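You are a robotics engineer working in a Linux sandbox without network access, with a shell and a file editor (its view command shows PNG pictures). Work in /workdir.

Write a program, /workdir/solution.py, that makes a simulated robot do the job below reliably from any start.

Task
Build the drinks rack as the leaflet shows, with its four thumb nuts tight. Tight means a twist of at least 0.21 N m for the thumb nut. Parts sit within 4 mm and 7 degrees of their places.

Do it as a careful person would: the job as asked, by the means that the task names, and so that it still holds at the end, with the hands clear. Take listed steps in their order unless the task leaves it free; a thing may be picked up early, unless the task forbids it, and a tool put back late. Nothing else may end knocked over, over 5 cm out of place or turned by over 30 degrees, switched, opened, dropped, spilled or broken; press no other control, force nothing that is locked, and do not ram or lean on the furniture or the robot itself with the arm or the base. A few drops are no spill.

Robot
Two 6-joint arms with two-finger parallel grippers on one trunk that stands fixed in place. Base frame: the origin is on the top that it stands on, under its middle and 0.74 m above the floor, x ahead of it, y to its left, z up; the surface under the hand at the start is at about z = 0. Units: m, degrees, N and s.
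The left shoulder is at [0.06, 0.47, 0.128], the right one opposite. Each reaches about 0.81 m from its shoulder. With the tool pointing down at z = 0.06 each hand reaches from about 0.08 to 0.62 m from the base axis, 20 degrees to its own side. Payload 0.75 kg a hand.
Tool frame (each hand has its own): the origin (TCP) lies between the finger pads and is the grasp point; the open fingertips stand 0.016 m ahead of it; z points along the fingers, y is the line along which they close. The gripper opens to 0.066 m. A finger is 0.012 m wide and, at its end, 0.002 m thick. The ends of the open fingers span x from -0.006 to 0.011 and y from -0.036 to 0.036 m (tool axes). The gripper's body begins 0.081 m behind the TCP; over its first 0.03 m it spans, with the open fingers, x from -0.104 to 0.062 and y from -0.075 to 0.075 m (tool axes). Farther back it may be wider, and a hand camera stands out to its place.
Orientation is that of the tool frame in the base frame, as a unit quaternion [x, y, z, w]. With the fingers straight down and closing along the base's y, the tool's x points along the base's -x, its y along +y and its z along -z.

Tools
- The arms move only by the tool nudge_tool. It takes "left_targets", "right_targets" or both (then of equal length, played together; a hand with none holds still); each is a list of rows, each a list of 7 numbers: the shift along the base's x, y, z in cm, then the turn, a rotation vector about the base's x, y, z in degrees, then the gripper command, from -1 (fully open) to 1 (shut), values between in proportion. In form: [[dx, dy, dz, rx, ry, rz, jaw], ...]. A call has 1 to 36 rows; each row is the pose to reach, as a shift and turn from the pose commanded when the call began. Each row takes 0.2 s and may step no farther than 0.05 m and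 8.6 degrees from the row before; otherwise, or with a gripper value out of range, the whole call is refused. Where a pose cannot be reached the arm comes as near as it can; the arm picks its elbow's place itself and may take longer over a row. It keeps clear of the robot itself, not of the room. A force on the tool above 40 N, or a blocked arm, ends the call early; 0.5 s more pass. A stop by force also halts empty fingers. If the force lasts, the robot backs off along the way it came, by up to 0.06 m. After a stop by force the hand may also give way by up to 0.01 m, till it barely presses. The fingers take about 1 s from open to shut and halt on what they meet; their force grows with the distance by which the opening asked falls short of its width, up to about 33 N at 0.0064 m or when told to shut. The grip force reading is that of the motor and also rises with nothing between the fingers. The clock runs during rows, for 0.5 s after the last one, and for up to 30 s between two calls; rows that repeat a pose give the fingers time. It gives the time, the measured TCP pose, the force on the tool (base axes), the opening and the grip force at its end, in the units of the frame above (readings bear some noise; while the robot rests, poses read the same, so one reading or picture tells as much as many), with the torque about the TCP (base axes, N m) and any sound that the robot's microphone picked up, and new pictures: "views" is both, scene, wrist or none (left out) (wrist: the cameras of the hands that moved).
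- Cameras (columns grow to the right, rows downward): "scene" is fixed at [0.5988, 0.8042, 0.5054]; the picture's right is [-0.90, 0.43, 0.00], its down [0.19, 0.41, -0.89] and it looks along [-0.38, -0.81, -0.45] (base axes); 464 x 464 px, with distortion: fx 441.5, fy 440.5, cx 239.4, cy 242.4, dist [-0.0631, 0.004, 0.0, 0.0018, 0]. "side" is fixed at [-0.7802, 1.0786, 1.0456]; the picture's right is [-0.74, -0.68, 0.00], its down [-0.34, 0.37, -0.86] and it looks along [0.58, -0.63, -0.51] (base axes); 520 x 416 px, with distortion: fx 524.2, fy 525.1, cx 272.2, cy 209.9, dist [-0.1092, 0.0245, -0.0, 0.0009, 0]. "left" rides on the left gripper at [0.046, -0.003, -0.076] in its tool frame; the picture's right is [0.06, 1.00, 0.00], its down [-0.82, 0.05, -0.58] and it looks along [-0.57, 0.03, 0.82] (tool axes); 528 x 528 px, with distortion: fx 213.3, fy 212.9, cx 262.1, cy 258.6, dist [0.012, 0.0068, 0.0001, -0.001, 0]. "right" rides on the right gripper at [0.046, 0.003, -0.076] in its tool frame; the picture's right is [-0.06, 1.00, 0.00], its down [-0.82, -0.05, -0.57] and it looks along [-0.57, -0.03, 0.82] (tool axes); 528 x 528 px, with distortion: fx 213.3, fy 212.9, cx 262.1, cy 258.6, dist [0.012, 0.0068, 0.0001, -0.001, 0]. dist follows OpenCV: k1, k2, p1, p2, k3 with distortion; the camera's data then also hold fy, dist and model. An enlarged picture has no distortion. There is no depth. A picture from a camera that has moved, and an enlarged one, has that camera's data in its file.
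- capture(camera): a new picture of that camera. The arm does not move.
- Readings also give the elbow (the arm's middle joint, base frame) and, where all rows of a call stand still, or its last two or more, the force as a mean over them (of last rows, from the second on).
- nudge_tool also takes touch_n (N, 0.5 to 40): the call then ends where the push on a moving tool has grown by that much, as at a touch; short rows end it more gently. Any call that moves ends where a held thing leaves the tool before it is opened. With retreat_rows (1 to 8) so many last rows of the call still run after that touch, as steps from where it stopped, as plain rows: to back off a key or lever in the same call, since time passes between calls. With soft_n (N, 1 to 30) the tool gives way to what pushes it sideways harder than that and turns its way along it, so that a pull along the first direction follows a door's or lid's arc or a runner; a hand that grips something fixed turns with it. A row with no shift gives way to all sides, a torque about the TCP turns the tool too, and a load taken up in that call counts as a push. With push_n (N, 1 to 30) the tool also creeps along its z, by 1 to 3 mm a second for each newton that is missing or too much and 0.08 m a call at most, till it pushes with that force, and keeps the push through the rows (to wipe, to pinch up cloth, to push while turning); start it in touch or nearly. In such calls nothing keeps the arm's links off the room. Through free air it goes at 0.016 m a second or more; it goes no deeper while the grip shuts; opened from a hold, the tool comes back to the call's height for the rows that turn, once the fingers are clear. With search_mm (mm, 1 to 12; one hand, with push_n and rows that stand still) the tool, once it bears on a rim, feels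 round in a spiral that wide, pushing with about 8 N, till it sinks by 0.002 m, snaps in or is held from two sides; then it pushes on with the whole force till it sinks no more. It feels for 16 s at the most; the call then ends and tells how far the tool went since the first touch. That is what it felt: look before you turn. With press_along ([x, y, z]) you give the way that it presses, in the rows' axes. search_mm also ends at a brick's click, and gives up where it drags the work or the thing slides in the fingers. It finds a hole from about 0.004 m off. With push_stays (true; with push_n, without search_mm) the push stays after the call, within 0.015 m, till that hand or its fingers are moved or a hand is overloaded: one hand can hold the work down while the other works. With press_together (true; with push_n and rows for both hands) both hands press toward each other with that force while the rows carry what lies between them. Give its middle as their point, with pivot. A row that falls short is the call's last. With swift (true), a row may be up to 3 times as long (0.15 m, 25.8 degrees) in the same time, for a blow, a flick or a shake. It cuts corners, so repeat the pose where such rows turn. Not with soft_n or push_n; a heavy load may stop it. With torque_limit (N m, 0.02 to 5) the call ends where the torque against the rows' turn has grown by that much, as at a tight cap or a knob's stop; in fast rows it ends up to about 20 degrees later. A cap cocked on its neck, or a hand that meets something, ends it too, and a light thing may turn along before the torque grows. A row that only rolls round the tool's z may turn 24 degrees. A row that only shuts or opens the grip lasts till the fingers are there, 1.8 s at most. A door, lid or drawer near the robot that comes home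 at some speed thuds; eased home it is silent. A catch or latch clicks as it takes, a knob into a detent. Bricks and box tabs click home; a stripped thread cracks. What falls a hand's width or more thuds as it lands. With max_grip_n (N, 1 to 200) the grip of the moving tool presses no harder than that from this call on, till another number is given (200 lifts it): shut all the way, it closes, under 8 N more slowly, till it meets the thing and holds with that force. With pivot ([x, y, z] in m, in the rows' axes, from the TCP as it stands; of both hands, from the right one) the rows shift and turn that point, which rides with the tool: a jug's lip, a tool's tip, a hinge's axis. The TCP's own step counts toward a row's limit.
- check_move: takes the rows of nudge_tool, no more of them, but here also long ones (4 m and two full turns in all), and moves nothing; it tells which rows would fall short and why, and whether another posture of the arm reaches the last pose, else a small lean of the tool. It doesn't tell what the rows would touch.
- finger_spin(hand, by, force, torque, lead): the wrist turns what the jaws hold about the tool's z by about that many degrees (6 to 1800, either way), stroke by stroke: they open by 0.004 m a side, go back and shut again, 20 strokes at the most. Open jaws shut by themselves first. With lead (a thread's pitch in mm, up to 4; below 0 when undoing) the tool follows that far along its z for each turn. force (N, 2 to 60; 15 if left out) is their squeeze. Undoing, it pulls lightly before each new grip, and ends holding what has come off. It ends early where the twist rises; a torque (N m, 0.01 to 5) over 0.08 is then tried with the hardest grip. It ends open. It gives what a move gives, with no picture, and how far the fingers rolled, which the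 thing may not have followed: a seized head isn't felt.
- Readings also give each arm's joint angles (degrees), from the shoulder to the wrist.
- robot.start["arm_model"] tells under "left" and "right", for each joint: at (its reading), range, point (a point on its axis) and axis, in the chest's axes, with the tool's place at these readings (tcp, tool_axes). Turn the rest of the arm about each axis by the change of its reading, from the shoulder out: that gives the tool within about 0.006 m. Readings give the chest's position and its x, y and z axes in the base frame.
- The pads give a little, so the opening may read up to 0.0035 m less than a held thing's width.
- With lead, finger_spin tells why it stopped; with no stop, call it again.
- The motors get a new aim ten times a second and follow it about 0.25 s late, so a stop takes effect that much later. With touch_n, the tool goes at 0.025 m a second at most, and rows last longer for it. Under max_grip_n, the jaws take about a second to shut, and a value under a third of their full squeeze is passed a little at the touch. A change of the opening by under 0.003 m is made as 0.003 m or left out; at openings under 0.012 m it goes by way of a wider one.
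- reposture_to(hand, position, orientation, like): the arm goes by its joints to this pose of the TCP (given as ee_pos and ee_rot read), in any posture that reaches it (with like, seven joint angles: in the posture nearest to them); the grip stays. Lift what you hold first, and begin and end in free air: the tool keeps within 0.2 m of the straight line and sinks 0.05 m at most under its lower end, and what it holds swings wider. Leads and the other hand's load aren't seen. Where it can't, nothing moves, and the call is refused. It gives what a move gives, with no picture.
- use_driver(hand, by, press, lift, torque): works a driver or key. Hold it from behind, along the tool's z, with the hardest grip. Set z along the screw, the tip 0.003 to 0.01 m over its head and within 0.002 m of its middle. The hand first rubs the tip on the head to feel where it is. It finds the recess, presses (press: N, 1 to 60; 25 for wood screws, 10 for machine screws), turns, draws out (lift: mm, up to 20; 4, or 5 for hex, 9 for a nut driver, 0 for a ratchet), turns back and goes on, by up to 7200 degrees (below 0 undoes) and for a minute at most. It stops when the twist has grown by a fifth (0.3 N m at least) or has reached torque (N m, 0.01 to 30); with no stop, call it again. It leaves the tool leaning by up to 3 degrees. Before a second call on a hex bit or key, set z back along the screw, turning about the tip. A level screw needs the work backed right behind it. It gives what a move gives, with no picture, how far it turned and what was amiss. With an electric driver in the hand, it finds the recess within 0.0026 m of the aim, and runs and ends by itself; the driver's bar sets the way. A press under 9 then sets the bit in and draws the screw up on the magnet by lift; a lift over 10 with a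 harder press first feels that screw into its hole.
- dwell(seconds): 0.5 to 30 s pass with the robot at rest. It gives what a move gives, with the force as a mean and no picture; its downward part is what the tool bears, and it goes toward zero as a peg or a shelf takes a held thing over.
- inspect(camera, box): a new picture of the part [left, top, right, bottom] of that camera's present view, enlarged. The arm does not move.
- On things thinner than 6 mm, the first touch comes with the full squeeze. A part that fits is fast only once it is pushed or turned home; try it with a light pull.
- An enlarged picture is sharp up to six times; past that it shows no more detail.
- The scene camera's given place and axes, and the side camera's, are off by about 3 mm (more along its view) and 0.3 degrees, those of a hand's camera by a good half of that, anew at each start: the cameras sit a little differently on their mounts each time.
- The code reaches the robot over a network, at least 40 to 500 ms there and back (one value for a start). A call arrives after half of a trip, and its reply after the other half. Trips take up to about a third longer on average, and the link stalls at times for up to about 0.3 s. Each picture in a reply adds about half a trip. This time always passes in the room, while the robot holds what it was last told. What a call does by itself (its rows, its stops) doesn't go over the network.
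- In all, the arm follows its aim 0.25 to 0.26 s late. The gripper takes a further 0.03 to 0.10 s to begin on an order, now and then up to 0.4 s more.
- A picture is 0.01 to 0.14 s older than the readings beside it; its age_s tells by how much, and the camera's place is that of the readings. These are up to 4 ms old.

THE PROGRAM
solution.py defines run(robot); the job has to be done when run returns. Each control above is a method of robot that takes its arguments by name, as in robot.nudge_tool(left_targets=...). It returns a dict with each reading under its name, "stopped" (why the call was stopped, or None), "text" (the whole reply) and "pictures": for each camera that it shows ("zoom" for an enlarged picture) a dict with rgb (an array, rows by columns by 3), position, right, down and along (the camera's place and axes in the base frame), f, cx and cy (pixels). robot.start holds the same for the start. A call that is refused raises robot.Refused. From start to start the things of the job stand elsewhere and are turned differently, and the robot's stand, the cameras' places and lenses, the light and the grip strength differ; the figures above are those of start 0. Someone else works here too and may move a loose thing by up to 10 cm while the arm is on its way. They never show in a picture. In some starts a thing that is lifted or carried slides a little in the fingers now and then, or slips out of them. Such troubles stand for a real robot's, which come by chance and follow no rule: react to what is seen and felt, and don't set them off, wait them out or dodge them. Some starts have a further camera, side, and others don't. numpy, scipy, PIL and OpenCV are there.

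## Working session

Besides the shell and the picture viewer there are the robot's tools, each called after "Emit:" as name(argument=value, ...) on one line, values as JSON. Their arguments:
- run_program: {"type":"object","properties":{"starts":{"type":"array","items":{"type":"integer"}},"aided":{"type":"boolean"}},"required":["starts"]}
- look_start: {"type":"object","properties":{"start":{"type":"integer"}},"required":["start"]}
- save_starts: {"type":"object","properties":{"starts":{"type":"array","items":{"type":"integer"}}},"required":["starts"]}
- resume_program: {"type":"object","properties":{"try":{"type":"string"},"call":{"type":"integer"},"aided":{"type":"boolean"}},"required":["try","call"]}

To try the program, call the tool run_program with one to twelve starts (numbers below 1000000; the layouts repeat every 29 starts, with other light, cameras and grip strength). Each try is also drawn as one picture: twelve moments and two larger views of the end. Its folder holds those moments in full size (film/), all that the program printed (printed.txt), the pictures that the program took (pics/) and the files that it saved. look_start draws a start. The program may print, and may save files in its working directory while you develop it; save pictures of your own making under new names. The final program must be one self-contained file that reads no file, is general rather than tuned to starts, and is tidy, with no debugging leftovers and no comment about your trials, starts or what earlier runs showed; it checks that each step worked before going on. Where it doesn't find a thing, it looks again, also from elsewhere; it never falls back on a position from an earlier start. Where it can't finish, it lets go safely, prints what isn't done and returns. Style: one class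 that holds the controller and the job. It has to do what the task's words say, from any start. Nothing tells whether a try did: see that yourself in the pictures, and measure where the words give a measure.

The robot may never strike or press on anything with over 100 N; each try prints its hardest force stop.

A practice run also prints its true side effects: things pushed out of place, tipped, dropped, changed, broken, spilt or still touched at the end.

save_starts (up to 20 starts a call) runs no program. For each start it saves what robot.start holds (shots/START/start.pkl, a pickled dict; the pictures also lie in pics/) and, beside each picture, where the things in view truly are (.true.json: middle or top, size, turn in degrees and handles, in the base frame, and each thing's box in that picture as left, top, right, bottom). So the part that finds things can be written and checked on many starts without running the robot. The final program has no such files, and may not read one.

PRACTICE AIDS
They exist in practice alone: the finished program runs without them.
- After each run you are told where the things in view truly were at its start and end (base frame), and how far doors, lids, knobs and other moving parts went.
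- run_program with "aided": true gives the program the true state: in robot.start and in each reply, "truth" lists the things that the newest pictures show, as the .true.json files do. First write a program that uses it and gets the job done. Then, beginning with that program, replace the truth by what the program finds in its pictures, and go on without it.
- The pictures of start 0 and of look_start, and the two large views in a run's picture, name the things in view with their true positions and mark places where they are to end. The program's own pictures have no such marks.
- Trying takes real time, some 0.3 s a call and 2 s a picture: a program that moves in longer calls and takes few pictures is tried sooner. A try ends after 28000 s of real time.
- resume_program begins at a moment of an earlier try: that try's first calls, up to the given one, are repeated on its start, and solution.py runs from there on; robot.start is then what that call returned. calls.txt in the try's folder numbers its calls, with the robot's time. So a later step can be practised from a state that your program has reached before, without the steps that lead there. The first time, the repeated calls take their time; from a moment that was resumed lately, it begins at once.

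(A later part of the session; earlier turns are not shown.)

Emit:
run_program(starts=[252,253,254,255,256,257,258,259,260,261,262,263])

```text
start 252: the program ran to its end; ended at 2414 s after 1371 calls; force stops 0; side effects: none; picture: runs/067_start252/film.png
truly, at the start (base frame, m): upper deck middle [0.361, 0.284, 0.015], turned 0.0 degrees; rack post middle [0.495, -0.253, 0.091], turned -90.0 degrees; bay divider middle [0.295, -0.262, 0.033], turned -90.0 degrees; rack post middle [0.495, -0.311, 0.091], turned -90.0 degrees; bay divider middle [0.295, -0.314, 0.033], turned -90.0 degrees; rack post middle [0.495, -0.369, 0.091], turned -90.0 degrees; bay divider middle [0.295, -0.366, 0.033], turned -90.0 degrees; rack post middle [0.495, -0.427, 0.091], turned -90.0 degrees; bay divider middle [0.295, -0.418, 0.033], turned -90.0 degrees; red bay tag middle [0.233, -0.119, 0.015], turned 117.0 degrees; orange bay tag middle [0.042, -0.109, 0.015], turned 91.0 degrees; yellow bay tag middle [0.154, -0.228, 0.015], turned 34.0 degrees; green bay tag middle [0.173, 0.127, 0.015], turned -46.0 degrees; blue bay tag middle [0.192, 0.011, 0.015], turned -88.0 degrees; purple bay tag middle [0.472, -0.136, 0.015], turned -68.0 degrees; drinks sign middle [0.405, -0.34, 0.038], turned -90.0 degrees
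truly, at the end (base frame, m): upper deck middle [0.361, -0.013, 0.169], turned -90.0 degrees; rack post middle [0.416, 0.13, 0.101], turned -1.0 degrees; bay divider middle [0.363, 0.03, 0.197], turned 90.0 degrees; rack post middle [0.304, 0.131, 0.101], turned -1.0 degrees; bay divider middle [0.363, -0.056, 0.197], turned -90.0 degrees; rack post middle [0.304, -0.16, 0.101], turned -2.0 degrees; bay divider middle [0.362, -0.058, 0.043], turned -90.0 degrees; rack post middle [0.416, -0.16, 0.101], turned -92.0 degrees; bay divider middle [0.361, 0.029, 0.043], turned -90.0 degrees; red bay tag middle [0.299, 0.073, 0.187], turned 90.0 degrees; orange bay tag middle [0.298, -0.014, 0.187], turned 90.0 degrees; yellow bay tag middle [0.298, -0.1, 0.187], turned 90.0 degrees; green bay tag middle [0.297, 0.071, 0.033], turned -90.0 degrees; blue bay tag middle [0.297, -0.015, 0.033], turned -90.0 degrees; purple bay tag middle [0.297, -0.101, 0.033], turned -90.0 degrees; drinks sign middle [0.425, -0.014, 0.202], turned -90.0 degrees
The rack is built.

start 253: the program ran to its end; ended at 2247 s after 1339 calls; force stops 0; side effects: none; picture: runs/067_start253/film.png
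truly, at the start (base frame, m): upper deck middle [0.365, 0.23, 0.015], turned 0.0 degrees; rack post middle [0.495, -0.303, 0.091], turned -90.0 degrees; bay divider middle [0.295, -0.312, 0.033], turned -90.0 degrees; rack post middle [0.495, -0.361, 0.091], turned -90.0 degrees; bay divider middle [0.295, -0.364, 0.033], turned -90.0 degrees; rack post middle [0.495, -0.419, 0.091], turned -90.0 degrees; bay divider middle [0.295, -0.416, 0.033], turned -90.0 degrees; rack post middle [0.495, -0.477, 0.091], turned -90.0 degrees; bay divider middle [0.295, -0.468, 0.033], turned -90.0 degrees; red bay tag middle [0.218, -0.373, 0.015], turned 120.0 degrees; orange bay tag middle [0.075, -0.148, 0.015], turned 147.0 degrees; yellow bay tag middle [0.215, 0.122, 0.015], turned -29.0 degrees; green bay tag middle [0.117, 0.104, 0.015], turned 47.0 degrees; blue bay tag middle [0.094, -0.284, 0.015], turned -28.0 degrees; purple bay tag middle [0.452, -0.257, 0.015], turned 42.0 degrees; drinks sign middle [0.405, -0.39, 0.038], turned -90.0 degrees
truly, at the end (base frame, m): upper deck middle [0.361, -0.065, 0.169], turned -90.0 degrees; rack post middle [0.416, 0.08, 0.101], turned -1.0 degrees; bay divider middle [0.363, -0.022, 0.197], turned -90.0 degrees; rack post middle [0.304, -0.21, 0.101], turned -2.0 degrees; bay divider middle [0.363, -0.108, 0.197], turned -90.0 degrees; rack post middle [0.416, -0.21, 0.101], turned -92.0 degrees; bay divider middle [0.362, -0.108, 0.043], turned -90.0 degrees; rack post middle [0.304, 0.08, 0.101], turned 0.0 degrees; bay divider middle [0.362, -0.022, 0.043], turned -90.0 degrees; red bay tag middle [0.298, 0.021, 0.187], turned -90.0 degrees; orange bay tag middle [0.298, -0.065, 0.187], turned 90.0 degrees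; yellow bay tag middle [0.298, -0.15, 0.187], turned -91.0 degrees; green bay tag middle [0.297, 0.022, 0.033], turned 90.0 degrees; blue bay tag middle [0.297, -0.065, 0.033], turned -90.0 degrees; purple bay tag middle [0.297, -0.151, 0.033], turned -90.0 degrees; drinks sign middle [0.425, -0.065, 0.202], turned -90.0 degrees
The rack is built.

start 254: the program ran to its end; ended at 2033 s after 1312 calls; force stops 0; side effects: none; picture: runs/067_start254/film.png
truly, at the start (base frame, m): upper deck middle [0.364, 0.296, 0.015], turned 3.0 degrees; rack post middle [0.445, -0.253, 0.091], turned -90.0 degrees; bay divider middle [0.245, -0.262, 0.033], turned -90.0 degrees; rack post middle [0.445, -0.311, 0.091], turned -90.0 degrees; bay divider middle [0.245, -0.314, 0.033], turned -90.0 degrees; rack post middle [0.445, -0.369, 0.091], turned -90.0 degrees; bay divider middle [0.245, -0.366, 0.033], turned -90.0 degrees; rack post middle [0.445, -0.427, 0.091], turned -90.0 degrees; bay divider middle [0.245, -0.418, 0.033], turned -90.0 degrees; red bay tag middle [0.431, 0.094, 0.015], turned 108.0 degrees; orange bay tag middle [0.085, 0.004, 0.015], turned 178.0 degrees; yellow bay tag middle [0.086, 0.16, 0.015], turned 126.0 degrees; green bay tag middle [0.115, -0.128, 0.015], turned -132.0 degrees; blue bay tag middle [0.015, -0.323, 0.015], turned -60.0 degrees; purple bay tag middle [0.18, 0.041, 0.015], turned 110.0 degrees; drinks sign middle [0.355, -0.34, 0.038], turned -90.0 degrees
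truly, at the end (base frame, m): upper deck middle [0.311, -0.014, 0.169], turned -90.0 degrees; rack post middle [0.366, 0.13, 0.101], turned -1.0 degrees; bay divider middle [0.313, 0.029, 0.197], turned -90.0 degrees; rack post middle [0.254, 0.13, 0.101], turned -1.0 degrees; bay divider middle [0.313, -0.057, 0.197], turned -90.0 degrees; rack post middle [0.254, -0.16, 0.101], turned -2.0 degrees; bay divider middle [0.312, -0.058, 0.043], turned -90.0 degrees; rack post middle [0.366, -0.16, 0.101], turned -92.0 degrees; bay divider middle [0.312, 0.028, 0.043], turned -90.0 degrees; red bay tag middle [0.248, 0.072, 0.187], turned 90.0 degrees; orange bay tag middle [0.248, -0.014, 0.187], turned -90.0 degrees; yellow bay tag middle [0.248, -0.1, 0.187], turned 90.0 degrees; green bay tag middle [0.247, 0.071, 0.033], turned -90.0 degrees; blue bay tag middle [0.247, -0.015, 0.033], turned -90.0 degrees; purple bay tag middle [0.247, -0.101, 0.033], turned 90.0 degrees; drinks sign middle [0.375, -0.014, 0.202], turned -90.0 degrees
The rack is built.

start 255: the program ran to its end; ended at 2150 s after 1314 calls; force stops 0; side effects: none; picture: runs/067_start255/film.png
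truly, at the start (base frame, m): upper deck middle [0.442, 0.311, 0.015], turned 0.0 degrees; rack post middle [0.495, -0.253, 0.091], turned -90.0 degrees; bay divider middle [0.295, -0.262, 0.033], turned -90.0 degrees; rack post middle [0.495, -0.311, 0.091], turned -90.0 degrees; bay divider middle [0.295, -0.314, 0.033], turned -90.0 degrees; rack post middle [0.495, -0.369, 0.091], turned -90.0 degrees; bay divider middle [0.295, -0.366, 0.033], turned -90.0 degrees; rack post middle [0.495, -0.427, 0.091], turned -90.0 degrees; bay divider middle [0.295, -0.418, 0.033], turned -90.0 degrees; red bay tag middle [0.197, -0.063, 0.015], turned 71.0 degrees; orange bay tag middle [0.128, 0.035, 0.015], turned 39.0 degrees; yellow bay tag middle [0.234, 0.386, 0.015], turned 0.0 degrees; green bay tag middle [0.246, 0.02, 0.015], turned 44.0 degrees; blue bay tag middle [0.147, -0.121, 0.015], turned 78.0 degrees; purple bay tag middle [0.482, -0.035, 0.015], turned 141.0 degrees; drinks sign middle [0.405, -0.34, 0.038], turned -90.0 degrees
truly, at the end (base frame, m): upper deck middle [0.361, -0.014, 0.169], turned -90.0 degrees; rack post middle [0.304, 0.131, 0.101], turned 0.0 degrees; bay divider middle [0.362, 0.029, 0.197], turned 90.0 degrees; rack post middle [0.416, 0.13, 0.101], turned 89.0 degrees; bay divider middle [0.362, -0.057, 0.197], turned -90.0 degrees; rack post middle [0.304, -0.16, 0.101], turned -2.0 degrees; bay divider middle [0.361, -0.058, 0.043], turned -90.0 degrees; rack post middle [0.416, -0.16, 0.101], turned -91.0 degrees; bay divider middle [0.361, 0.028, 0.043], turned -90.0 degrees; red bay tag middle [0.297, 0.072, 0.187], turned 90.0 degrees; orange bay tag middle [0.298, -0.015, 0.187], turned 90.0 degrees; yellow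 bay tag middle [0.297, -0.101, 0.187], turned -91.0 degrees; green bay tag middle [0.297, 0.071, 0.033], turned 90.0 degrees; blue bay tag middle [0.297, -0.015, 0.033], turned 90.0 degrees; purple bay tag middle [0.296, -0.101, 0.033], turned 90.0 degrees; drinks sign middle [0.424, -0.015, 0.202], turned -90.0 degrees
The rack is built.

start 256: the program ran to its end; ended at 2182 s after 1429 calls; force stops 0; side effects: none; picture: runs/067_start256/film.png
truly, at the start (base frame, m): upper deck middle [0.09, 0.261, 0.015], turned 172.0 degrees; rack post middle [0.445, -0.303, 0.091], turned -90.0 degrees; bay divider middle [0.245, -0.312, 0.033], turned -90.0 degrees; rack post middle [0.445, -0.361, 0.091], turned -90.0 degrees; bay divider middle [0.245, -0.364, 0.033], turned -90.0 degrees; rack post middle [0.445, -0.419, 0.091], turned -90.0 degrees; bay divider middle [0.245, -0.416, 0.033], turned -90.0 degrees; rack post middle [0.445, -0.477, 0.091], turned -90.0 degrees; bay divider middle [0.245, -0.468, 0.033], turned -90.0 degrees; red bay tag middle [0.424, -0.125, 0.015], turned -126.0 degrees; orange bay tag middle [0.311, 0.212, 0.015], turned -106.0 degrees; yellow bay tag middle [0.136, -0.168, 0.015], turned 150.0 degrees; green bay tag middle [0.31, 0.366, 0.015], turned -39.0 degrees; blue bay tag middle [0.45, -0.008, 0.015], turned 135.0 degrees; purple bay tag middle [0.126, -0.044, 0.015], turned -172.0 degrees; drinks sign middle [0.355, -0.39, 0.038], turned -90.0 degrees
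truly, at the end (base frame, m): upper deck middle [0.31, -0.065, 0.169], turned -90.0 degrees; rack post middle [0.254, -0.21, 0.101], turned -2.0 degrees; bay divider middle [0.312, -0.108, 0.197], turned -89.0 degrees; rack post middle [0.365, -0.209, 0.101], turned -90.0 degrees; bay divider middle [0.312, -0.022, 0.197], turned -90.0 degrees; rack post middle [0.255, 0.08, 0.101], turned 0.0 degrees; bay divider middle [0.312, -0.108, 0.043], turned -90.0 degrees; rack post middle [0.366, 0.08, 0.101], turned -1.0 degrees; bay divider middle [0.312, -0.021, 0.043], turned -90.0 degrees; red bay tag middle [0.247, 0.021, 0.187], turned -90.0 degrees; orange bay tag middle [0.247, -0.065, 0.187], turned -90.0 degrees; yellow bay tag middle [0.248, -0.151, 0.187], turned 90.0 degrees; green bay tag middle [0.247, 0.021, 0.033], turned -90.0 degrees; purple bay tag middle [0.247, -0.15, 0.033], turned -90.0 degrees; drinks sign middle [0.374, -0.065, 0.202], turned -90.0 degrees; thumb nut middle [0.365, -0.209, 0.18], turned 135.0 degrees
The rack is built.

start 257: the program ran to its end; ended at 2049 s after 1267 calls; force stops 0; side effects: none; picture: runs/067_start257/film.png
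truly, at the start (base frame, m): upper deck middle [0.415, 0.252, 0.015], turned -5.0 degrees; rack post middle [0.495, -0.303, 0.091], turned -90.0 degrees; bay divider middle [0.295, -0.312, 0.033], turned -90.0 degrees; rack post middle [0.495, -0.361, 0.091], turned -90.0 degrees; bay divider middle [0.295, -0.364, 0.033], turned -90.0 degrees; rack post middle [0.495, -0.419, 0.091], turned -90.0 degrees; bay divider middle [0.295, -0.416, 0.033], turned -90.0 degrees; rack post middle [0.495, -0.477, 0.091], turned -90.0 degrees; bay divider middle [0.295, -0.468, 0.033], turned -90.0 degrees; red bay tag middle [0.203, -0.111, 0.015], turned -134.0 degrees; orange bay tag middle [0.207, -0.034, 0.015], turned 124.0 degrees; yellow bay tag middle [0.486, 0.03, 0.015], turned 1.0 degrees; green bay tag middle [0.152, 0.206, 0.015], turned -80.0 degrees; blue bay tag middle [0.218, -0.512, 0.015], turned -158.0 degrees; purple bay tag middle [0.227, -0.187, 0.015], turned -37.0 degrees; drinks sign middle [0.405, -0.39, 0.038], turned -90.0 degrees
truly, at the end (base frame, m): upper deck middle [0.36, -0.064, 0.169], turned -90.0 degrees; rack post middle [0.416, 0.08, 0.101], turned 89.0 degrees; bay divider middle [0.361, -0.022, 0.197], turned -90.0 degrees; rack post middle [0.304, -0.21, 0.101], turned -2.0 degrees; bay divider middle [0.362, -0.107, 0.197], turned -90.0 degrees; rack post middle [0.304, 0.081, 0.101], turned 0.0 degrees; bay divider middle [0.361, -0.108, 0.043], turned -90.0 degrees; rack post middle [0.416, -0.21, 0.101], turned -91.0 degrees; bay divider middle [0.362, -0.022, 0.043], turned -90.0 degrees; red bay tag middle [0.296, 0.021, 0.187], turned -90.0 degrees; orange bay tag middle [0.297, -0.065, 0.187], turned 90.0 degrees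; yellow bay tag middle [0.297, -0.15, 0.187], turned -90.0 degrees; green bay tag middle [0.296, 0.022, 0.033], turned -90.0 degrees; blue bay tag middle [0.296, -0.065, 0.033], turned -90.0 degrees; purple bay tag middle [0.296, -0.151, 0.033], turned -90.0 degrees; drinks sign middle [0.424, -0.064, 0.202], turned -90.0 degrees
Trying again: the nut is not where it was.
The rack is built.

start 258: the program ran to its end; ended at 1956 s after 1288 calls; force stops 0; side effects: none; picture: runs/067_start258/film.png
truly, at the start (base frame, m): upper deck middle [0.321, 0.241, 0.015], turned -2.0 degrees; rack post middle [0.445, -0.303, 0.091], turned -90.0 degrees; bay divider middle [0.245, -0.312, 0.033], turned -90.0 degrees; rack post middle [0.445, -0.361, 0.091], turned -90.0 degrees; bay divider middle [0.245, -0.364, 0.033], turned -90.0 degrees; rack post middle [0.445, -0.419, 0.091], turned -90.0 degrees; bay divider middle [0.245, -0.416, 0.033], turned -90.0 degrees; rack post middle [0.445, -0.477, 0.091], turned -90.0 degrees; bay divider middle [0.245, -0.468, 0.033], turned -90.0 degrees; red bay tag middle [0.335, 0.131, 0.015], turned 2.0 degrees; orange bay tag middle [0.159, 0.014, 0.015], turned 33.0 degrees; yellow bay tag middle [0.102, 0.059, 0.015], turned -12.0 degrees; green bay tag middle [0.218, 0.358, 0.015], turned 75.0 degrees; blue bay tag middle [0.43, -0.113, 0.015], turned -125.0 degrees; purple bay tag middle [0.18, -0.113, 0.015], turned -42.0 degrees; drinks sign middle [0.355, -0.39, 0.038], turned -90.0 degrees
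truly, at the end (base frame, m): upper deck middle [0.311, -0.065, 0.169], turned -90.0 degrees; rack post middle [0.254, -0.21, 0.101], turned -2.0 degrees; bay divider middle [0.313, -0.108, 0.197], turned -90.0 degrees; rack post middle [0.366, -0.21, 0.101], turned -92.0 degrees; bay divider middle [0.313, -0.022, 0.197], turned -90.0 degrees; rack post middle [0.254, 0.081, 0.101], turned 0.0 degrees; bay divider middle [0.312, -0.108, 0.043], turned -90.0 degrees; rack post middle [0.366, 0.08, 0.101], turned -1.0 degrees; bay divider middle [0.311, -0.022, 0.043], turned -90.0 degrees; red bay tag middle [0.248, 0.021, 0.187], turned 90.0 degrees; orange bay tag middle [0.248, -0.065, 0.187], turned -90.0 degrees; yellow bay tag middle [0.248, -0.151, 0.187], turned -90.0 degrees; green bay tag middle [0.246, 0.021, 0.033], turned 90.0 degrees; blue bay tag middle [0.246, -0.065, 0.033], turned -90.0 degrees; purple bay tag middle [0.247, -0.151, 0.033], turned -90.0 degrees; drinks sign middle [0.375, -0.065, 0.202], turned -90.0 degrees
Trying again: the nut is not where it was.
The rack is built.

start 259: the program ran to its end; ended at 2601 s after 1494 calls; force stops 0; side effects: none; picture: runs/067_start259/film.png
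truly, at the start (base frame, m): upper deck middle [0.387, 0.294, 0.015], turned 0.0 degrees; rack post middle [0.495, -0.253, 0.091], turned -90.0 degrees; bay divider middle [0.295, -0.262, 0.033], turned -90.0 degrees; rack post middle [0.495, -0.311, 0.091], turned -90.0 degrees; bay divider middle [0.295, -0.314, 0.033], turned -90.0 degrees; rack post middle [0.495, -0.369, 0.091], turned -90.0 degrees; bay divider middle [0.295, -0.366, 0.033], turned -90.0 degrees; rack post middle [0.495, -0.427, 0.091], turned -90.0 degrees; bay divider middle [0.295, -0.418, 0.033], turned -90.0 degrees; red bay tag middle [0.195, 0.096, 0.015], turned -23.0 degrees; orange bay tag middle [0.217, 0.032, 0.015], turned -107.0 degrees; yellow bay tag middle [0.216, -0.251, 0.015], turned 20.0 degrees; green bay tag middle [0.19, 0.312, 0.015], turned 23.0 degrees; blue bay tag middle [0.492, -0.124, 0.015], turned -17.0 degrees; purple bay tag middle [0.19, -0.083, 0.015], turned -22.0 degrees; drinks sign middle [0.405, -0.34, 0.038], turned -90.0 degrees
truly, at the end (base frame, m): upper deck middle [0.361, -0.014, 0.169], turned -90.0 degrees; rack post middle [0.415, 0.13, 0.101], turned 0.0 degrees; bay divider middle [0.362, 0.029, 0.197], turned 90.0 degrees; rack post middle [0.304, 0.131, 0.101], turned 0.0 degrees; bay divider middle [0.362, -0.057, 0.197], turned -90.0 degrees; rack post middle [0.304, -0.16, 0.101], turned -2.0 degrees; bay divider middle [0.362, -0.058, 0.043], turned -90.0 degrees; rack post middle [0.416, -0.16, 0.101], turned -91.0 degrees; bay divider middle [0.361, 0.028, 0.043], turned -90.0 degrees; red bay tag middle [0.297, 0.071, 0.187], turned 91.0 degrees; orange bay tag middle [0.297, -0.014, 0.187], turned -90.0 degrees; yellow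 bay tag middle [0.298, -0.101, 0.187], turned 90.0 degrees; green bay tag middle [0.296, 0.072, 0.033], turned -90.0 degrees; blue bay tag middle [0.297, -0.015, 0.033], turned 90.0 degrees; purple bay tag middle [0.297, -0.101, 0.033], turned -90.0 degrees; drinks sign middle [0.425, -0.014, 0.202], turned -90.0 degrees
Trying again: the nut is not where it was.
The rack is built.

start 260: the program ran to its end; ended at 2282 s after 1292 calls; force stops 0; side effects: none; picture: runs/067_start260/film.png
truly, at the start (base frame, m): upper deck middle [0.278, 0.233, 0.015], turned -177.0 degrees; rack post middle [0.445, -0.303, 0.091], turned -90.0 degrees; bay divider middle [0.245, -0.312, 0.033], turned -90.0 degrees; rack post middle [0.445, -0.361, 0.091], turned -90.0 degrees; bay divider middle [0.245, -0.364, 0.033], turned -90.0 degrees; rack post middle [0.445, -0.419, 0.091], turned -90.0 degrees; bay divider middle [0.245, -0.416, 0.033], turned -90.0 degrees; rack post middle [0.445, -0.477, 0.091], turned -90.0 degrees; bay divider middle [0.245, -0.468, 0.033], turned -90.0 degrees; red bay tag middle [0.155, 0.004, 0.015], turned 70.0 degrees; orange bay tag middle [0.08, -0.328, 0.015], turned -11.0 degrees; yellow bay tag middle [0.137, -0.055, 0.015], turned 121.0 degrees; green bay tag middle [0.128, 0.122, 0.015], turned 171.0 degrees; blue bay tag middle [0.196, -0.187, 0.015], turned 46.0 degrees; purple bay tag middle [0.208, -0.061, 0.015], turned 112.0 degrees; drinks sign middle [0.355, -0.39, 0.038], turned -90.0 degrees
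truly, at the end (base frame, m): upper deck middle [0.31, -0.066, 0.169], turned -90.0 degrees; rack post middle [0.253, -0.21, 0.101], turned -2.0 degrees; bay divider middle [0.312, -0.109, 0.197], turned -90.0 degrees; rack post middle [0.366, 0.08, 0.101], turned -1.0 degrees; bay divider middle [0.312, -0.022, 0.197], turned -90.0 degrees; rack post middle [0.365, -0.21, 0.101], turned -92.0 degrees; bay divider middle [0.311, -0.108, 0.043], turned -90.0 degrees; rack post middle [0.254, 0.081, 0.101], turned 0.0 degrees; bay divider middle [0.312, -0.022, 0.043], turned -90.0 degrees; red bay tag middle [0.247, 0.021, 0.187], turned 90.0 degrees; orange bay tag middle [0.247, -0.066, 0.187], turned 90.0 degrees; yellow bay tag middle [0.247, -0.152, 0.187], turned 90.0 degrees; green bay tag middle [0.246, 0.022, 0.033], turned 90.0 degrees; blue bay tag middle [0.246, -0.064, 0.033], turned 90.0 degrees; purple bay tag middle [0.246, -0.15, 0.033], turned 90.0 degrees; drinks sign middle [0.374, -0.066, 0.202], turned -90.0 degrees
Trying again: the deck slipped out of the fingers.
The rack is built.

start 261: the program ran to its end; ended at 2058 s after 1363 calls; force stops 0; side effects: none; picture: runs/067_start261/film.png
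truly, at the start (base frame, m): upper deck middle [0.365, 0.23, 0.015], turned 0.0 degrees; rack post middle [0.495, -0.303, 0.091], turned -90.0 degrees; bay divider middle [0.295, -0.312, 0.033], turned -90.0 degrees; rack post middle [0.495, -0.361, 0.091], turned -90.0 degrees; bay divider middle [0.295, -0.364, 0.033], turned -90.0 degrees; rack post middle [0.495, -0.419, 0.091], turned -90.0 degrees; bay divider middle [0.295, -0.416, 0.033], turned -90.0 degrees; rack post middle [0.495, -0.477, 0.091], turned -90.0 degrees; bay divider middle [0.295, -0.468, 0.033], turned -90.0 degrees; red bay tag middle [0.126, -0.125, 0.015], turned 159.0 degrees; orange bay tag middle [0.482, -0.112, 0.015], turned -145.0 degrees; yellow bay tag middle [0.227, -0.018, 0.015], turned 105.0 degrees; green bay tag middle [0.064, 0.087, 0.015], turned 23.0 degrees; blue bay tag middle [0.51, -0.172, 0.015], turned -69.0 degrees; purple bay tag middle [0.119, -0.259, 0.015], turned 146.0 degrees; drinks sign middle [0.405, -0.39, 0.038], turned -90.0 degrees
truly, at the end (base frame, m): upper deck middle [0.361, -0.064, 0.169], turned -90.0 degrees; rack post middle [0.416, 0.08, 0.101], turned 89.0 degrees; bay divider middle [0.363, -0.021, 0.197], turned -90.0 degrees; rack post middle [0.304, -0.21, 0.101], turned -2.0 degrees; bay divider middle [0.363, -0.107, 0.197], turned -90.0 degrees; rack post middle [0.304, 0.081, 0.101], turned -1.0 degrees; bay divider middle [0.362, -0.108, 0.043], turned -90.0 degrees; rack post middle [0.416, -0.21, 0.101], turned -91.0 degrees; bay divider middle [0.361, -0.022, 0.043], turned -90.0 degrees; red bay tag middle [0.298, 0.022, 0.187], turned 90.0 degrees; orange bay tag middle [0.299, -0.064, 0.187], turned -90.0 degrees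; yellow bay tag middle [0.299, -0.15, 0.187], turned 90.0 degrees; green bay tag middle [0.297, 0.021, 0.033], turned 90.0 degrees; blue bay tag middle [0.297, -0.065, 0.033], turned -90.0 degrees; purple bay tag middle [0.297, -0.151, 0.033], turned 90.0 degrees; drinks sign middle [0.425, -0.064, 0.202], turned -90.0 degrees
The rack is built.

start 262: the program ran to its end; ended at 2133 s after 1418 calls; force stops 0; side effects: none; picture: runs/067_start262/film.png
truly, at the start (base frame, m): upper deck middle [0.354, 0.259, 0.015], turned -2.0 degrees; rack post middle [0.495, -0.253, 0.091], turned -90.0 degrees; bay divider middle [0.295, -0.262, 0.033], turned -90.0 degrees; rack post middle [0.495, -0.311, 0.091], turned -90.0 degrees; bay divider middle [0.295, -0.314, 0.033], turned -90.0 degrees; rack post middle [0.495, -0.369, 0.091], turned -90.0 degrees; bay divider middle [0.295, -0.366, 0.033], turned -90.0 degrees; rack post middle [0.495, -0.427, 0.091], turned -90.0 degrees; bay divider middle [0.295, -0.418, 0.033], turned -90.0 degrees; red bay tag middle [0.499, -0.127, 0.015], turned 140.0 degrees; orange bay tag middle [0.477, 0.129, 0.015], turned 36.0 degrees; yellow bay tag middle [0.213, -0.037, 0.015], turned -84.0 degrees; green bay tag middle [0.471, 0.075, 0.015], turned 52.0 degrees; blue bay tag middle [0.126, 0.002, 0.015], turned 57.0 degrees; purple bay tag middle [0.239, -0.12, 0.015], turned 140.0 degrees; drinks sign middle [0.405, -0.34, 0.038], turned -90.0 degrees
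truly, at the end (base frame, m): upper deck middle [0.361, -0.015, 0.169], turned -90.0 degrees; rack post middle [0.304, -0.16, 0.101], turned -2.0 degrees; bay divider middle [0.363, 0.028, 0.197], turned 90.0 degrees; rack post middle [0.416, 0.13, 0.101], turned 88.0 degrees; bay divider middle [0.363, -0.056, 0.197], turned -90.0 degrees; rack post middle [0.304, 0.13, 0.101], turned -1.0 degrees; bay divider middle [0.361, -0.058, 0.043], turned -90.0 degrees; rack post middle [0.416, -0.16, 0.101], turned -91.0 degrees; bay divider middle [0.362, 0.029, 0.043], turned -90.0 degrees; red bay tag middle [0.299, 0.07, 0.187], turned -90.0 degrees; orange bay tag middle [0.298, -0.016, 0.187], turned -90.0 degrees; yellow bay tag middle [0.298, -0.101, 0.187], turned 90.0 degrees; green bay tag middle [0.297, 0.071, 0.033], turned 90.0 degrees; blue bay tag middle [0.297, -0.015, 0.033], turned 90.0 degrees; purple bay tag middle [0.297, -0.101, 0.033], turned 90.0 degrees; drinks sign middle [0.425, -0.016, 0.202], turned -90.0 degrees
Trying again: the deck is not where it was.
The rack is built.

start 263: the program ran to its end; ended at 3015 s after 1584 calls; force stops 0; side effects: none; picture: runs/067_start263/film.png
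truly, at the start (base frame, m): upper deck middle [0.372, 0.294, 0.015], turned -2.0 degrees; rack post middle [0.495, -0.253, 0.091], turned -90.0 degrees; bay divider middle [0.295, -0.262, 0.033], turned -90.0 degrees; rack post middle [0.495, -0.311, 0.091], turned -90.0 degrees; bay divider middle [0.295, -0.314, 0.033], turned -90.0 degrees; rack post middle [0.495, -0.369, 0.091], turned -90.0 degrees; bay divider middle [0.295, -0.366, 0.033], turned -90.0 degrees; rack post middle [0.495, -0.427, 0.091], turned -90.0 degrees; bay divider middle [0.295, -0.418, 0.033], turned -90.0 degrees; red bay tag middle [0.181, -0.188, 0.015], turned 141.0 degrees; orange bay tag middle [0.121, -0.029, 0.015], turned 97.0 degrees; yellow bay tag middle [0.482, 0.014, 0.015], turned -10.0 degrees; green bay tag middle [0.088, 0.069, 0.015], turned -104.0 degrees; blue bay tag middle [0.324, -0.467, 0.015], turned -15.0 degrees; purple bay tag middle [0.477, -0.047, 0.015], turned -103.0 degrees; drinks sign middle [0.405, -0.34, 0.038], turned -90.0 degrees
truly, at the end (base frame, m): upper deck middle [0.361, -0.014, 0.169], turned -90.0 degrees; rack post middle [0.416, 0.13, 0.101], turned 0.0 degrees; bay divider middle [0.362, 0.029, 0.197], turned 90.0 degrees; rack post middle [0.304, -0.16, 0.101], turned -2.0 degrees; bay divider middle [0.362, -0.057, 0.197], turned -90.0 degrees; rack post middle [0.305, 0.131, 0.101], turned 0.0 degrees; bay divider middle [0.362, -0.058, 0.043], turned -90.0 degrees; rack post middle [0.416, -0.16, 0.101], turned -92.0 degrees; bay divider middle [0.362, 0.028, 0.043], turned -90.0 degrees; red bay tag middle [0.297, 0.072, 0.187], turned 90.0 degrees; orange bay tag middle [0.297, -0.014, 0.187], turned 90.0 degrees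; yellow bay tag middle [0.297, -0.1, 0.187], turned -90.0 degrees; green bay tag middle [0.297, 0.072, 0.033], turned -90.0 degrees; blue bay tag middle [0.297, -0.014, 0.033], turned 89.0 degrees; purple bay tag middle [0.297, -0.101, 0.033], turned -90.0 degrees; drinks sign middle [0.424, -0.014, 0.202], turned -90.0 degrees
Trying again: the nut has tipped in the fingers.
The rack is built.
```

```bash
cd /workdir && ls runs/067_start256 runs/067_start256/film | head -40; for s in 252 253 254 255 256 257 258 259 260 261 262 263; do tail -1 runs/067_start$s/calls.txt | cut -c1-120; done; cat tmp/blue.py; cat dev/job.py
```

```text
runs/067_start256:
calls.txt
film
film.png
pics
printed.txt
solution.py

runs/067_start256/film:
00_0s.png
01_56s.png
02_125s.png
03_197s.png
04_307s.png
05_484s.png
06_749s.png
07_928s.png
08_1145s.png
09_1412s.png
10_1836s.png
11_2182s.png
1371 2414.2 s nudge_tool
1339 2247.0 s nudge_tool
1312 2032.6 s nudge_tool
1314 2150.1 s nudge_tool
1429 2181.7 s nudge_tool
1267 2048.8 s nudge_tool
1288 1955.9 s nudge_tool
1494 2600.4 s nudge_tool
1292 2282.2 s nudge_tool
1363 2057.5 s nudge_tool
1418 2133.4 s nudge_tool
1584 3014.6 s nudge_tool
import glob,sys,json,numpy as np
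from PIL import Image
run=sys.argv[1]; p=np.array([float(v) for v in sys.argv[2:5]])
out=[]
for f in sorted(glob.glob(f'runs/{run}/pics/*_zoom.json'),key=lambda f:int(f.split('/')[-1].split('_')[0])):
    j=json.load(open(f)); d=p-np.array(j['position']); z=d@np.array(j['along'])
    if z<.03: continue
    u,v=j['cx']+j['f']*d@np.array(j['right'])/z, j['cy']+j['f']*d@np.array(j['down'])/z
    im=Image.open(f[:-5]+'.png')
    if 0<u<im.width and 0<v<im.height:
        a=np.array(im.convert('RGB')).astype(float)
        blue=((a[...,2]>1.5*a[...,0])&(a[...,2]>1.25*a[...,1])&(a[...,2]>40)&(a[...,1]>1.2*a[...,0])).mean()
        if blue>.004: out.append(f[:-5]+'.png')
print(*out[-8:])
from skills import *


class Job(Skills):
    def __init__(self, robot):
        self.wake_up(robot)
        self.furnish()
        self.base, self.deck, self.tray, self.leaflet = map(self.new_thing, ('base', 'deck', 'tray', 'leaflet'))
        for kind, places in (('divider', TRAY_DIVIDERS), ('post', TRAY_POSTS), ('sign', [(0, 0)])):
            for at in places:
                self.new_thing(kind, pose(np.r_[at, 8] * MM), doubts(.5, .1, .3, .5), self.tray)
        for kind in TAG_COLOURS + ('nut',) * 4:
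            self.new_thing(kind)
        self.deck_home = None
        self.write_steps()

    # ------------------------------------------------------------ the job

    def write_steps(self):
        base, deck = self.base, self.deck
        steps = ([(kind, base, (*at, FLOOR)) for kind, at in zip(TAG_COLOURS[:3], TAG_SLOTS)]
                 + [('divider', base, (*at, FLOOR)) for at in DIVIDER_SLOTS]
                 + [('post', base, (*at, FLOOR)) for at in CORNERS]
                 + [('check', base, (0, 0, 0)), ('deck', base, (0, 0, 153))]
                 + [('nut', deck, (*at, FLOOR + 6)) for at in CORNERS]
                 + [('sign', deck, (*SIGN_SLOT, FLOOR))]
                 + [('divider', deck, (*at, FLOOR)) for at in DIVIDER_SLOTS]
                 + [(kind, deck, (*at, FLOOR)) for kind, at in zip(TAG_COLOURS[3:], TAG_SLOTS)]
                 + [('check', deck, (0, 0, 0))])
        self.steps = [Record(kind=kind, parent=parent, slot=pose(np.array(at) * MM), thing=None, done=False, tries=0)
                      for kind, parent, at in steps]

    def goals(self, step):
        turns = TURNS.get(step.kind, 2)
        return [self.where(step.parent) @ step.slot @ pose(axes=spin(2, 2 * np.pi * k / turns)) for k in range(turns)]

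    def spare(self, kinds):
        return [thing for thing in self.everything
                if thing.kind in kinds and not any(thing is step.thing for step in self.steps)]

    def carry(self, thing, plan, parent):
        """Takes a thing to the planned place on parent, or on the table."""
        self.log('PLAN', thing.kind, plan.take.arm.name, plan.put.arm.name, 'tilt', plan.take.grip.tilt, round(plan.take.grip.width, 3), round(plan.cost, 1), parent is None, self.where(thing)[:3, 3] * 1000, plan.place[:3, 3] * 1000)
        thing.errand = Record(arm=plan.put.arm, parent=parent, slot=inverse(self.where(parent)) @ plan.place)
        try:
            self.park(self.other(plan.take.arm))
            self.pick(plan.take.arm, thing, plan.take.grip)
            if plan.put.arm is not plan.take.arm:
                self.hand_over(thing, plan)
            self.put(plan.put.arm, thing, parent, thing.errand.slot)
            if parent is not None and thing.kind in ('divider', 'sign'):
                self.straighten(plan.put.arm, thing, plan.put.grip)
        except Exception:
            plan.put.grip.cost += .7
            raise

    def straighten(self, arm, card, grip):
        """Sets a card in anew, twice at the most, if it has tipped against the wall of its slot."""
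        parent, slot = card.errand.parent, card.errand.slot
        for _ in range(2):
            top = apply(inverse(slot) @ card.T, card.shape.high * UP)
            self.log('  TOP', card.kind, top * 1000)
            if abs(top[FACES[card.kind]]) < 2 * MM:
                return
            self.log('STRAIGHTEN', card.kind)
            self.park(self.other(arm))
            self.pick(arm, card, grip)
            self.put(arm, card, parent, slot)

    def find(self, things):
        """Makes sure that it is known where the things are, and which way up."""
        self.survey(things)
        for thing in things:
            if thing.fallen:
                self.examine(thing)

    def bring_forward(self):
        """Takes the small parts that the rack is going to hide to the table's front."""
        for thing in self.spare(SMALL):
            self.find([thing])
            x, y, _ = (inverse(self.base.T) @ self.where(thing))[:3, 3]
            if x > .05 and abs(y) < .2:
                plan = self.plan(thing, list(islice(self.halts(thing), 72)))
                if plan is not None:
                    self.carry(thing, plan, None)

    def fetch(self, step):
        """Takes a spare part to the step's place, or to a halt on its way there."""
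        spare = self.spare([step.kind])
        self.find([step.parent] + spare)
        slots = [inverse(self.where(step.parent)) @ goal for goal in self.goals(step)]
        for thing in spare:
            if thing.parent is step.parent and any(self.sits(thing, slot) for slot in slots):
                thing.errand.slot = next(slot for slot in slots if self.sits(thing, slot))
                self.confirm(thing)
                step.thing = thing
                return
        for group in filter(None, ([thing for thing in spare if self.out_of_order(thing)], spare)):
            plans = [(plan, thing) for thing in group if (plan := self.plan(thing, self.goals(step))) is not None]
            if plans:
                break
            if self.move_aside(group[self.random.integers(len(group))]):
                return
        else:
            for thing in filter(self.out_of_order, spare):
                if thing.last is not None:
                    self.distrust(thing)
            raise RuntimeError(f'the {name_of(step)} is out of reach')
        plan, thing = min(plans, key=lambda entry: entry[0].cost)
        self.carry(thing, plan, None if plan.halt else step.parent)
        if not plan.halt:
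            step.thing = thing

    def on_rack(self, thing):
        """Whether a spare part lies on the rack, where it is in the way."""
        return (np.abs((inverse(self.base.T) @ self.where(thing))[:2, 3]) < self.base.shape.high[:2]).all()

    def out_of_order(self, thing):
        """Whether a spare part lies where or as it shouldn't, so that it is to be taken first."""
        return self.on_rack(thing) or thing.parent is None and (thing.kind not in SMALL or thing.T[2, 2] < .9)

    def clear_rack(self):
        """Takes the deck, if it has fallen among the lower parts, by way of the posts back to where it lay."""
        deck = self.deck
        self.find([deck])
        if deck.parent is None and self.on_rack(deck):
            seats = self.goals(next(step for step in self.steps if step.kind == 'deck'))
            for goals, parent in ((seats, self.base), ([self.deck_home], None)):
                plan = self.plan(deck, goals)
                if plan is not None:
                    self.carry(deck, plan, None if plan.halt else parent)
        elif self.deck_home is None:
            self.deck_home = deck.T

    def check(self, parent):
        """Looks over the parts that stand on a plate, and takes up the step of any that has left its place again."""
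        for step in self.steps:
            if step.parent is parent and step.done and step.kind not in ('check', 'deck', 'nut'):
                thing = step.thing
                self.believe(thing, thing.errand.slot, SEATED, parent)
                near = [arm for arm in self.arms if self.seen(arm, self.where(arm), thing) > .4
                        and np.linalg.norm((self.camera(arm) - self.where(thing))[:3, 3]) < .3]
                step.thing, step.done = None, False
                self.confirm(thing, near[0] if near else None)
                step.thing, step.done = thing, True

    def carry_out(self, step):
        if step.kind == 'check':
            self.clear_rack()
            if step.parent is self.deck or self.deck.parent is None:
                self.check(step.parent)
            step.done = True
            return
        if step.kind == 'post':
            self.bring_forward()
        if step.thing is None or step.thing.T is None:
            step.thing = None
            self.fetch(step)
        if step.thing is not None:
            if step.kind == 'nut':
                self.tighten(step.thing.errand.arm, step.thing)
            step.done = True

    def recover(self):
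        """After a mishap: puts back what a hand holds, draws the hands back and doubts where the plates are."""
        for arm in self.arms:
            thing = self.held(arm)
            try:
                if thing is not None:
                    self.put(arm, thing, *self.refuge(arm, thing))
            except Exception as trouble:
                self.log('TROUBLE in recovery', trouble)
                print(f'The {name_of(thing)} cannot be put back: {trouble}.')
            try:
                if self.held(arm) is not None:
                    self.lower(arm, thing)
                if self.clearance(arm, arm.q, self.obstacles(arm), arm.width) < .02 or arm.opening < .01:
                    self.let_go(arm)
            except Exception as trouble:
                self.log('TROUBLE in recovery', trouble)
                print(f'The {arm.name} hand cannot draw back: {trouble}.')
                arm.lost = True
        for thing in (self.base, self.tray):
            if thing.T is not None:
                self.loosen(thing, doubts(2, 0, 0, 1))
        for step in self.steps:
            if step.kind == 'check' and self.deck.fallen:
                step.done = False

    def build(self):
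        """Goes through the leaflet's steps in order, trying each again until it has worked."""
        surveyed = False
        while (step := next((step for step in self.steps if not step.done), None)) and step.tries < 14:
            step.tries += 1
            try:
                if not surveyed:
                    surveyed = True
                    self.survey(self.everything, thorough=True)
                self.carry_out(step)
            except Exception as trouble:
                self.log('TROUBLE', trouble)
                print(f'Trying again: {trouble}.')
                self.recover()
            if step.done:
                self.caution = 0
                self.log('step')
        for arm in self.arms:
            try:
                self.park(arm)
            except Exception as trouble:
                print(f'The {arm.name} hand stays where it is: {trouble}.')
        left = [f'{name_of(step)} on the {step.parent.kind}' for step in self.steps if not step.done]
        print('Not done: ' + ', '.join(left) + '.' if left else 'The rack is built.')
```

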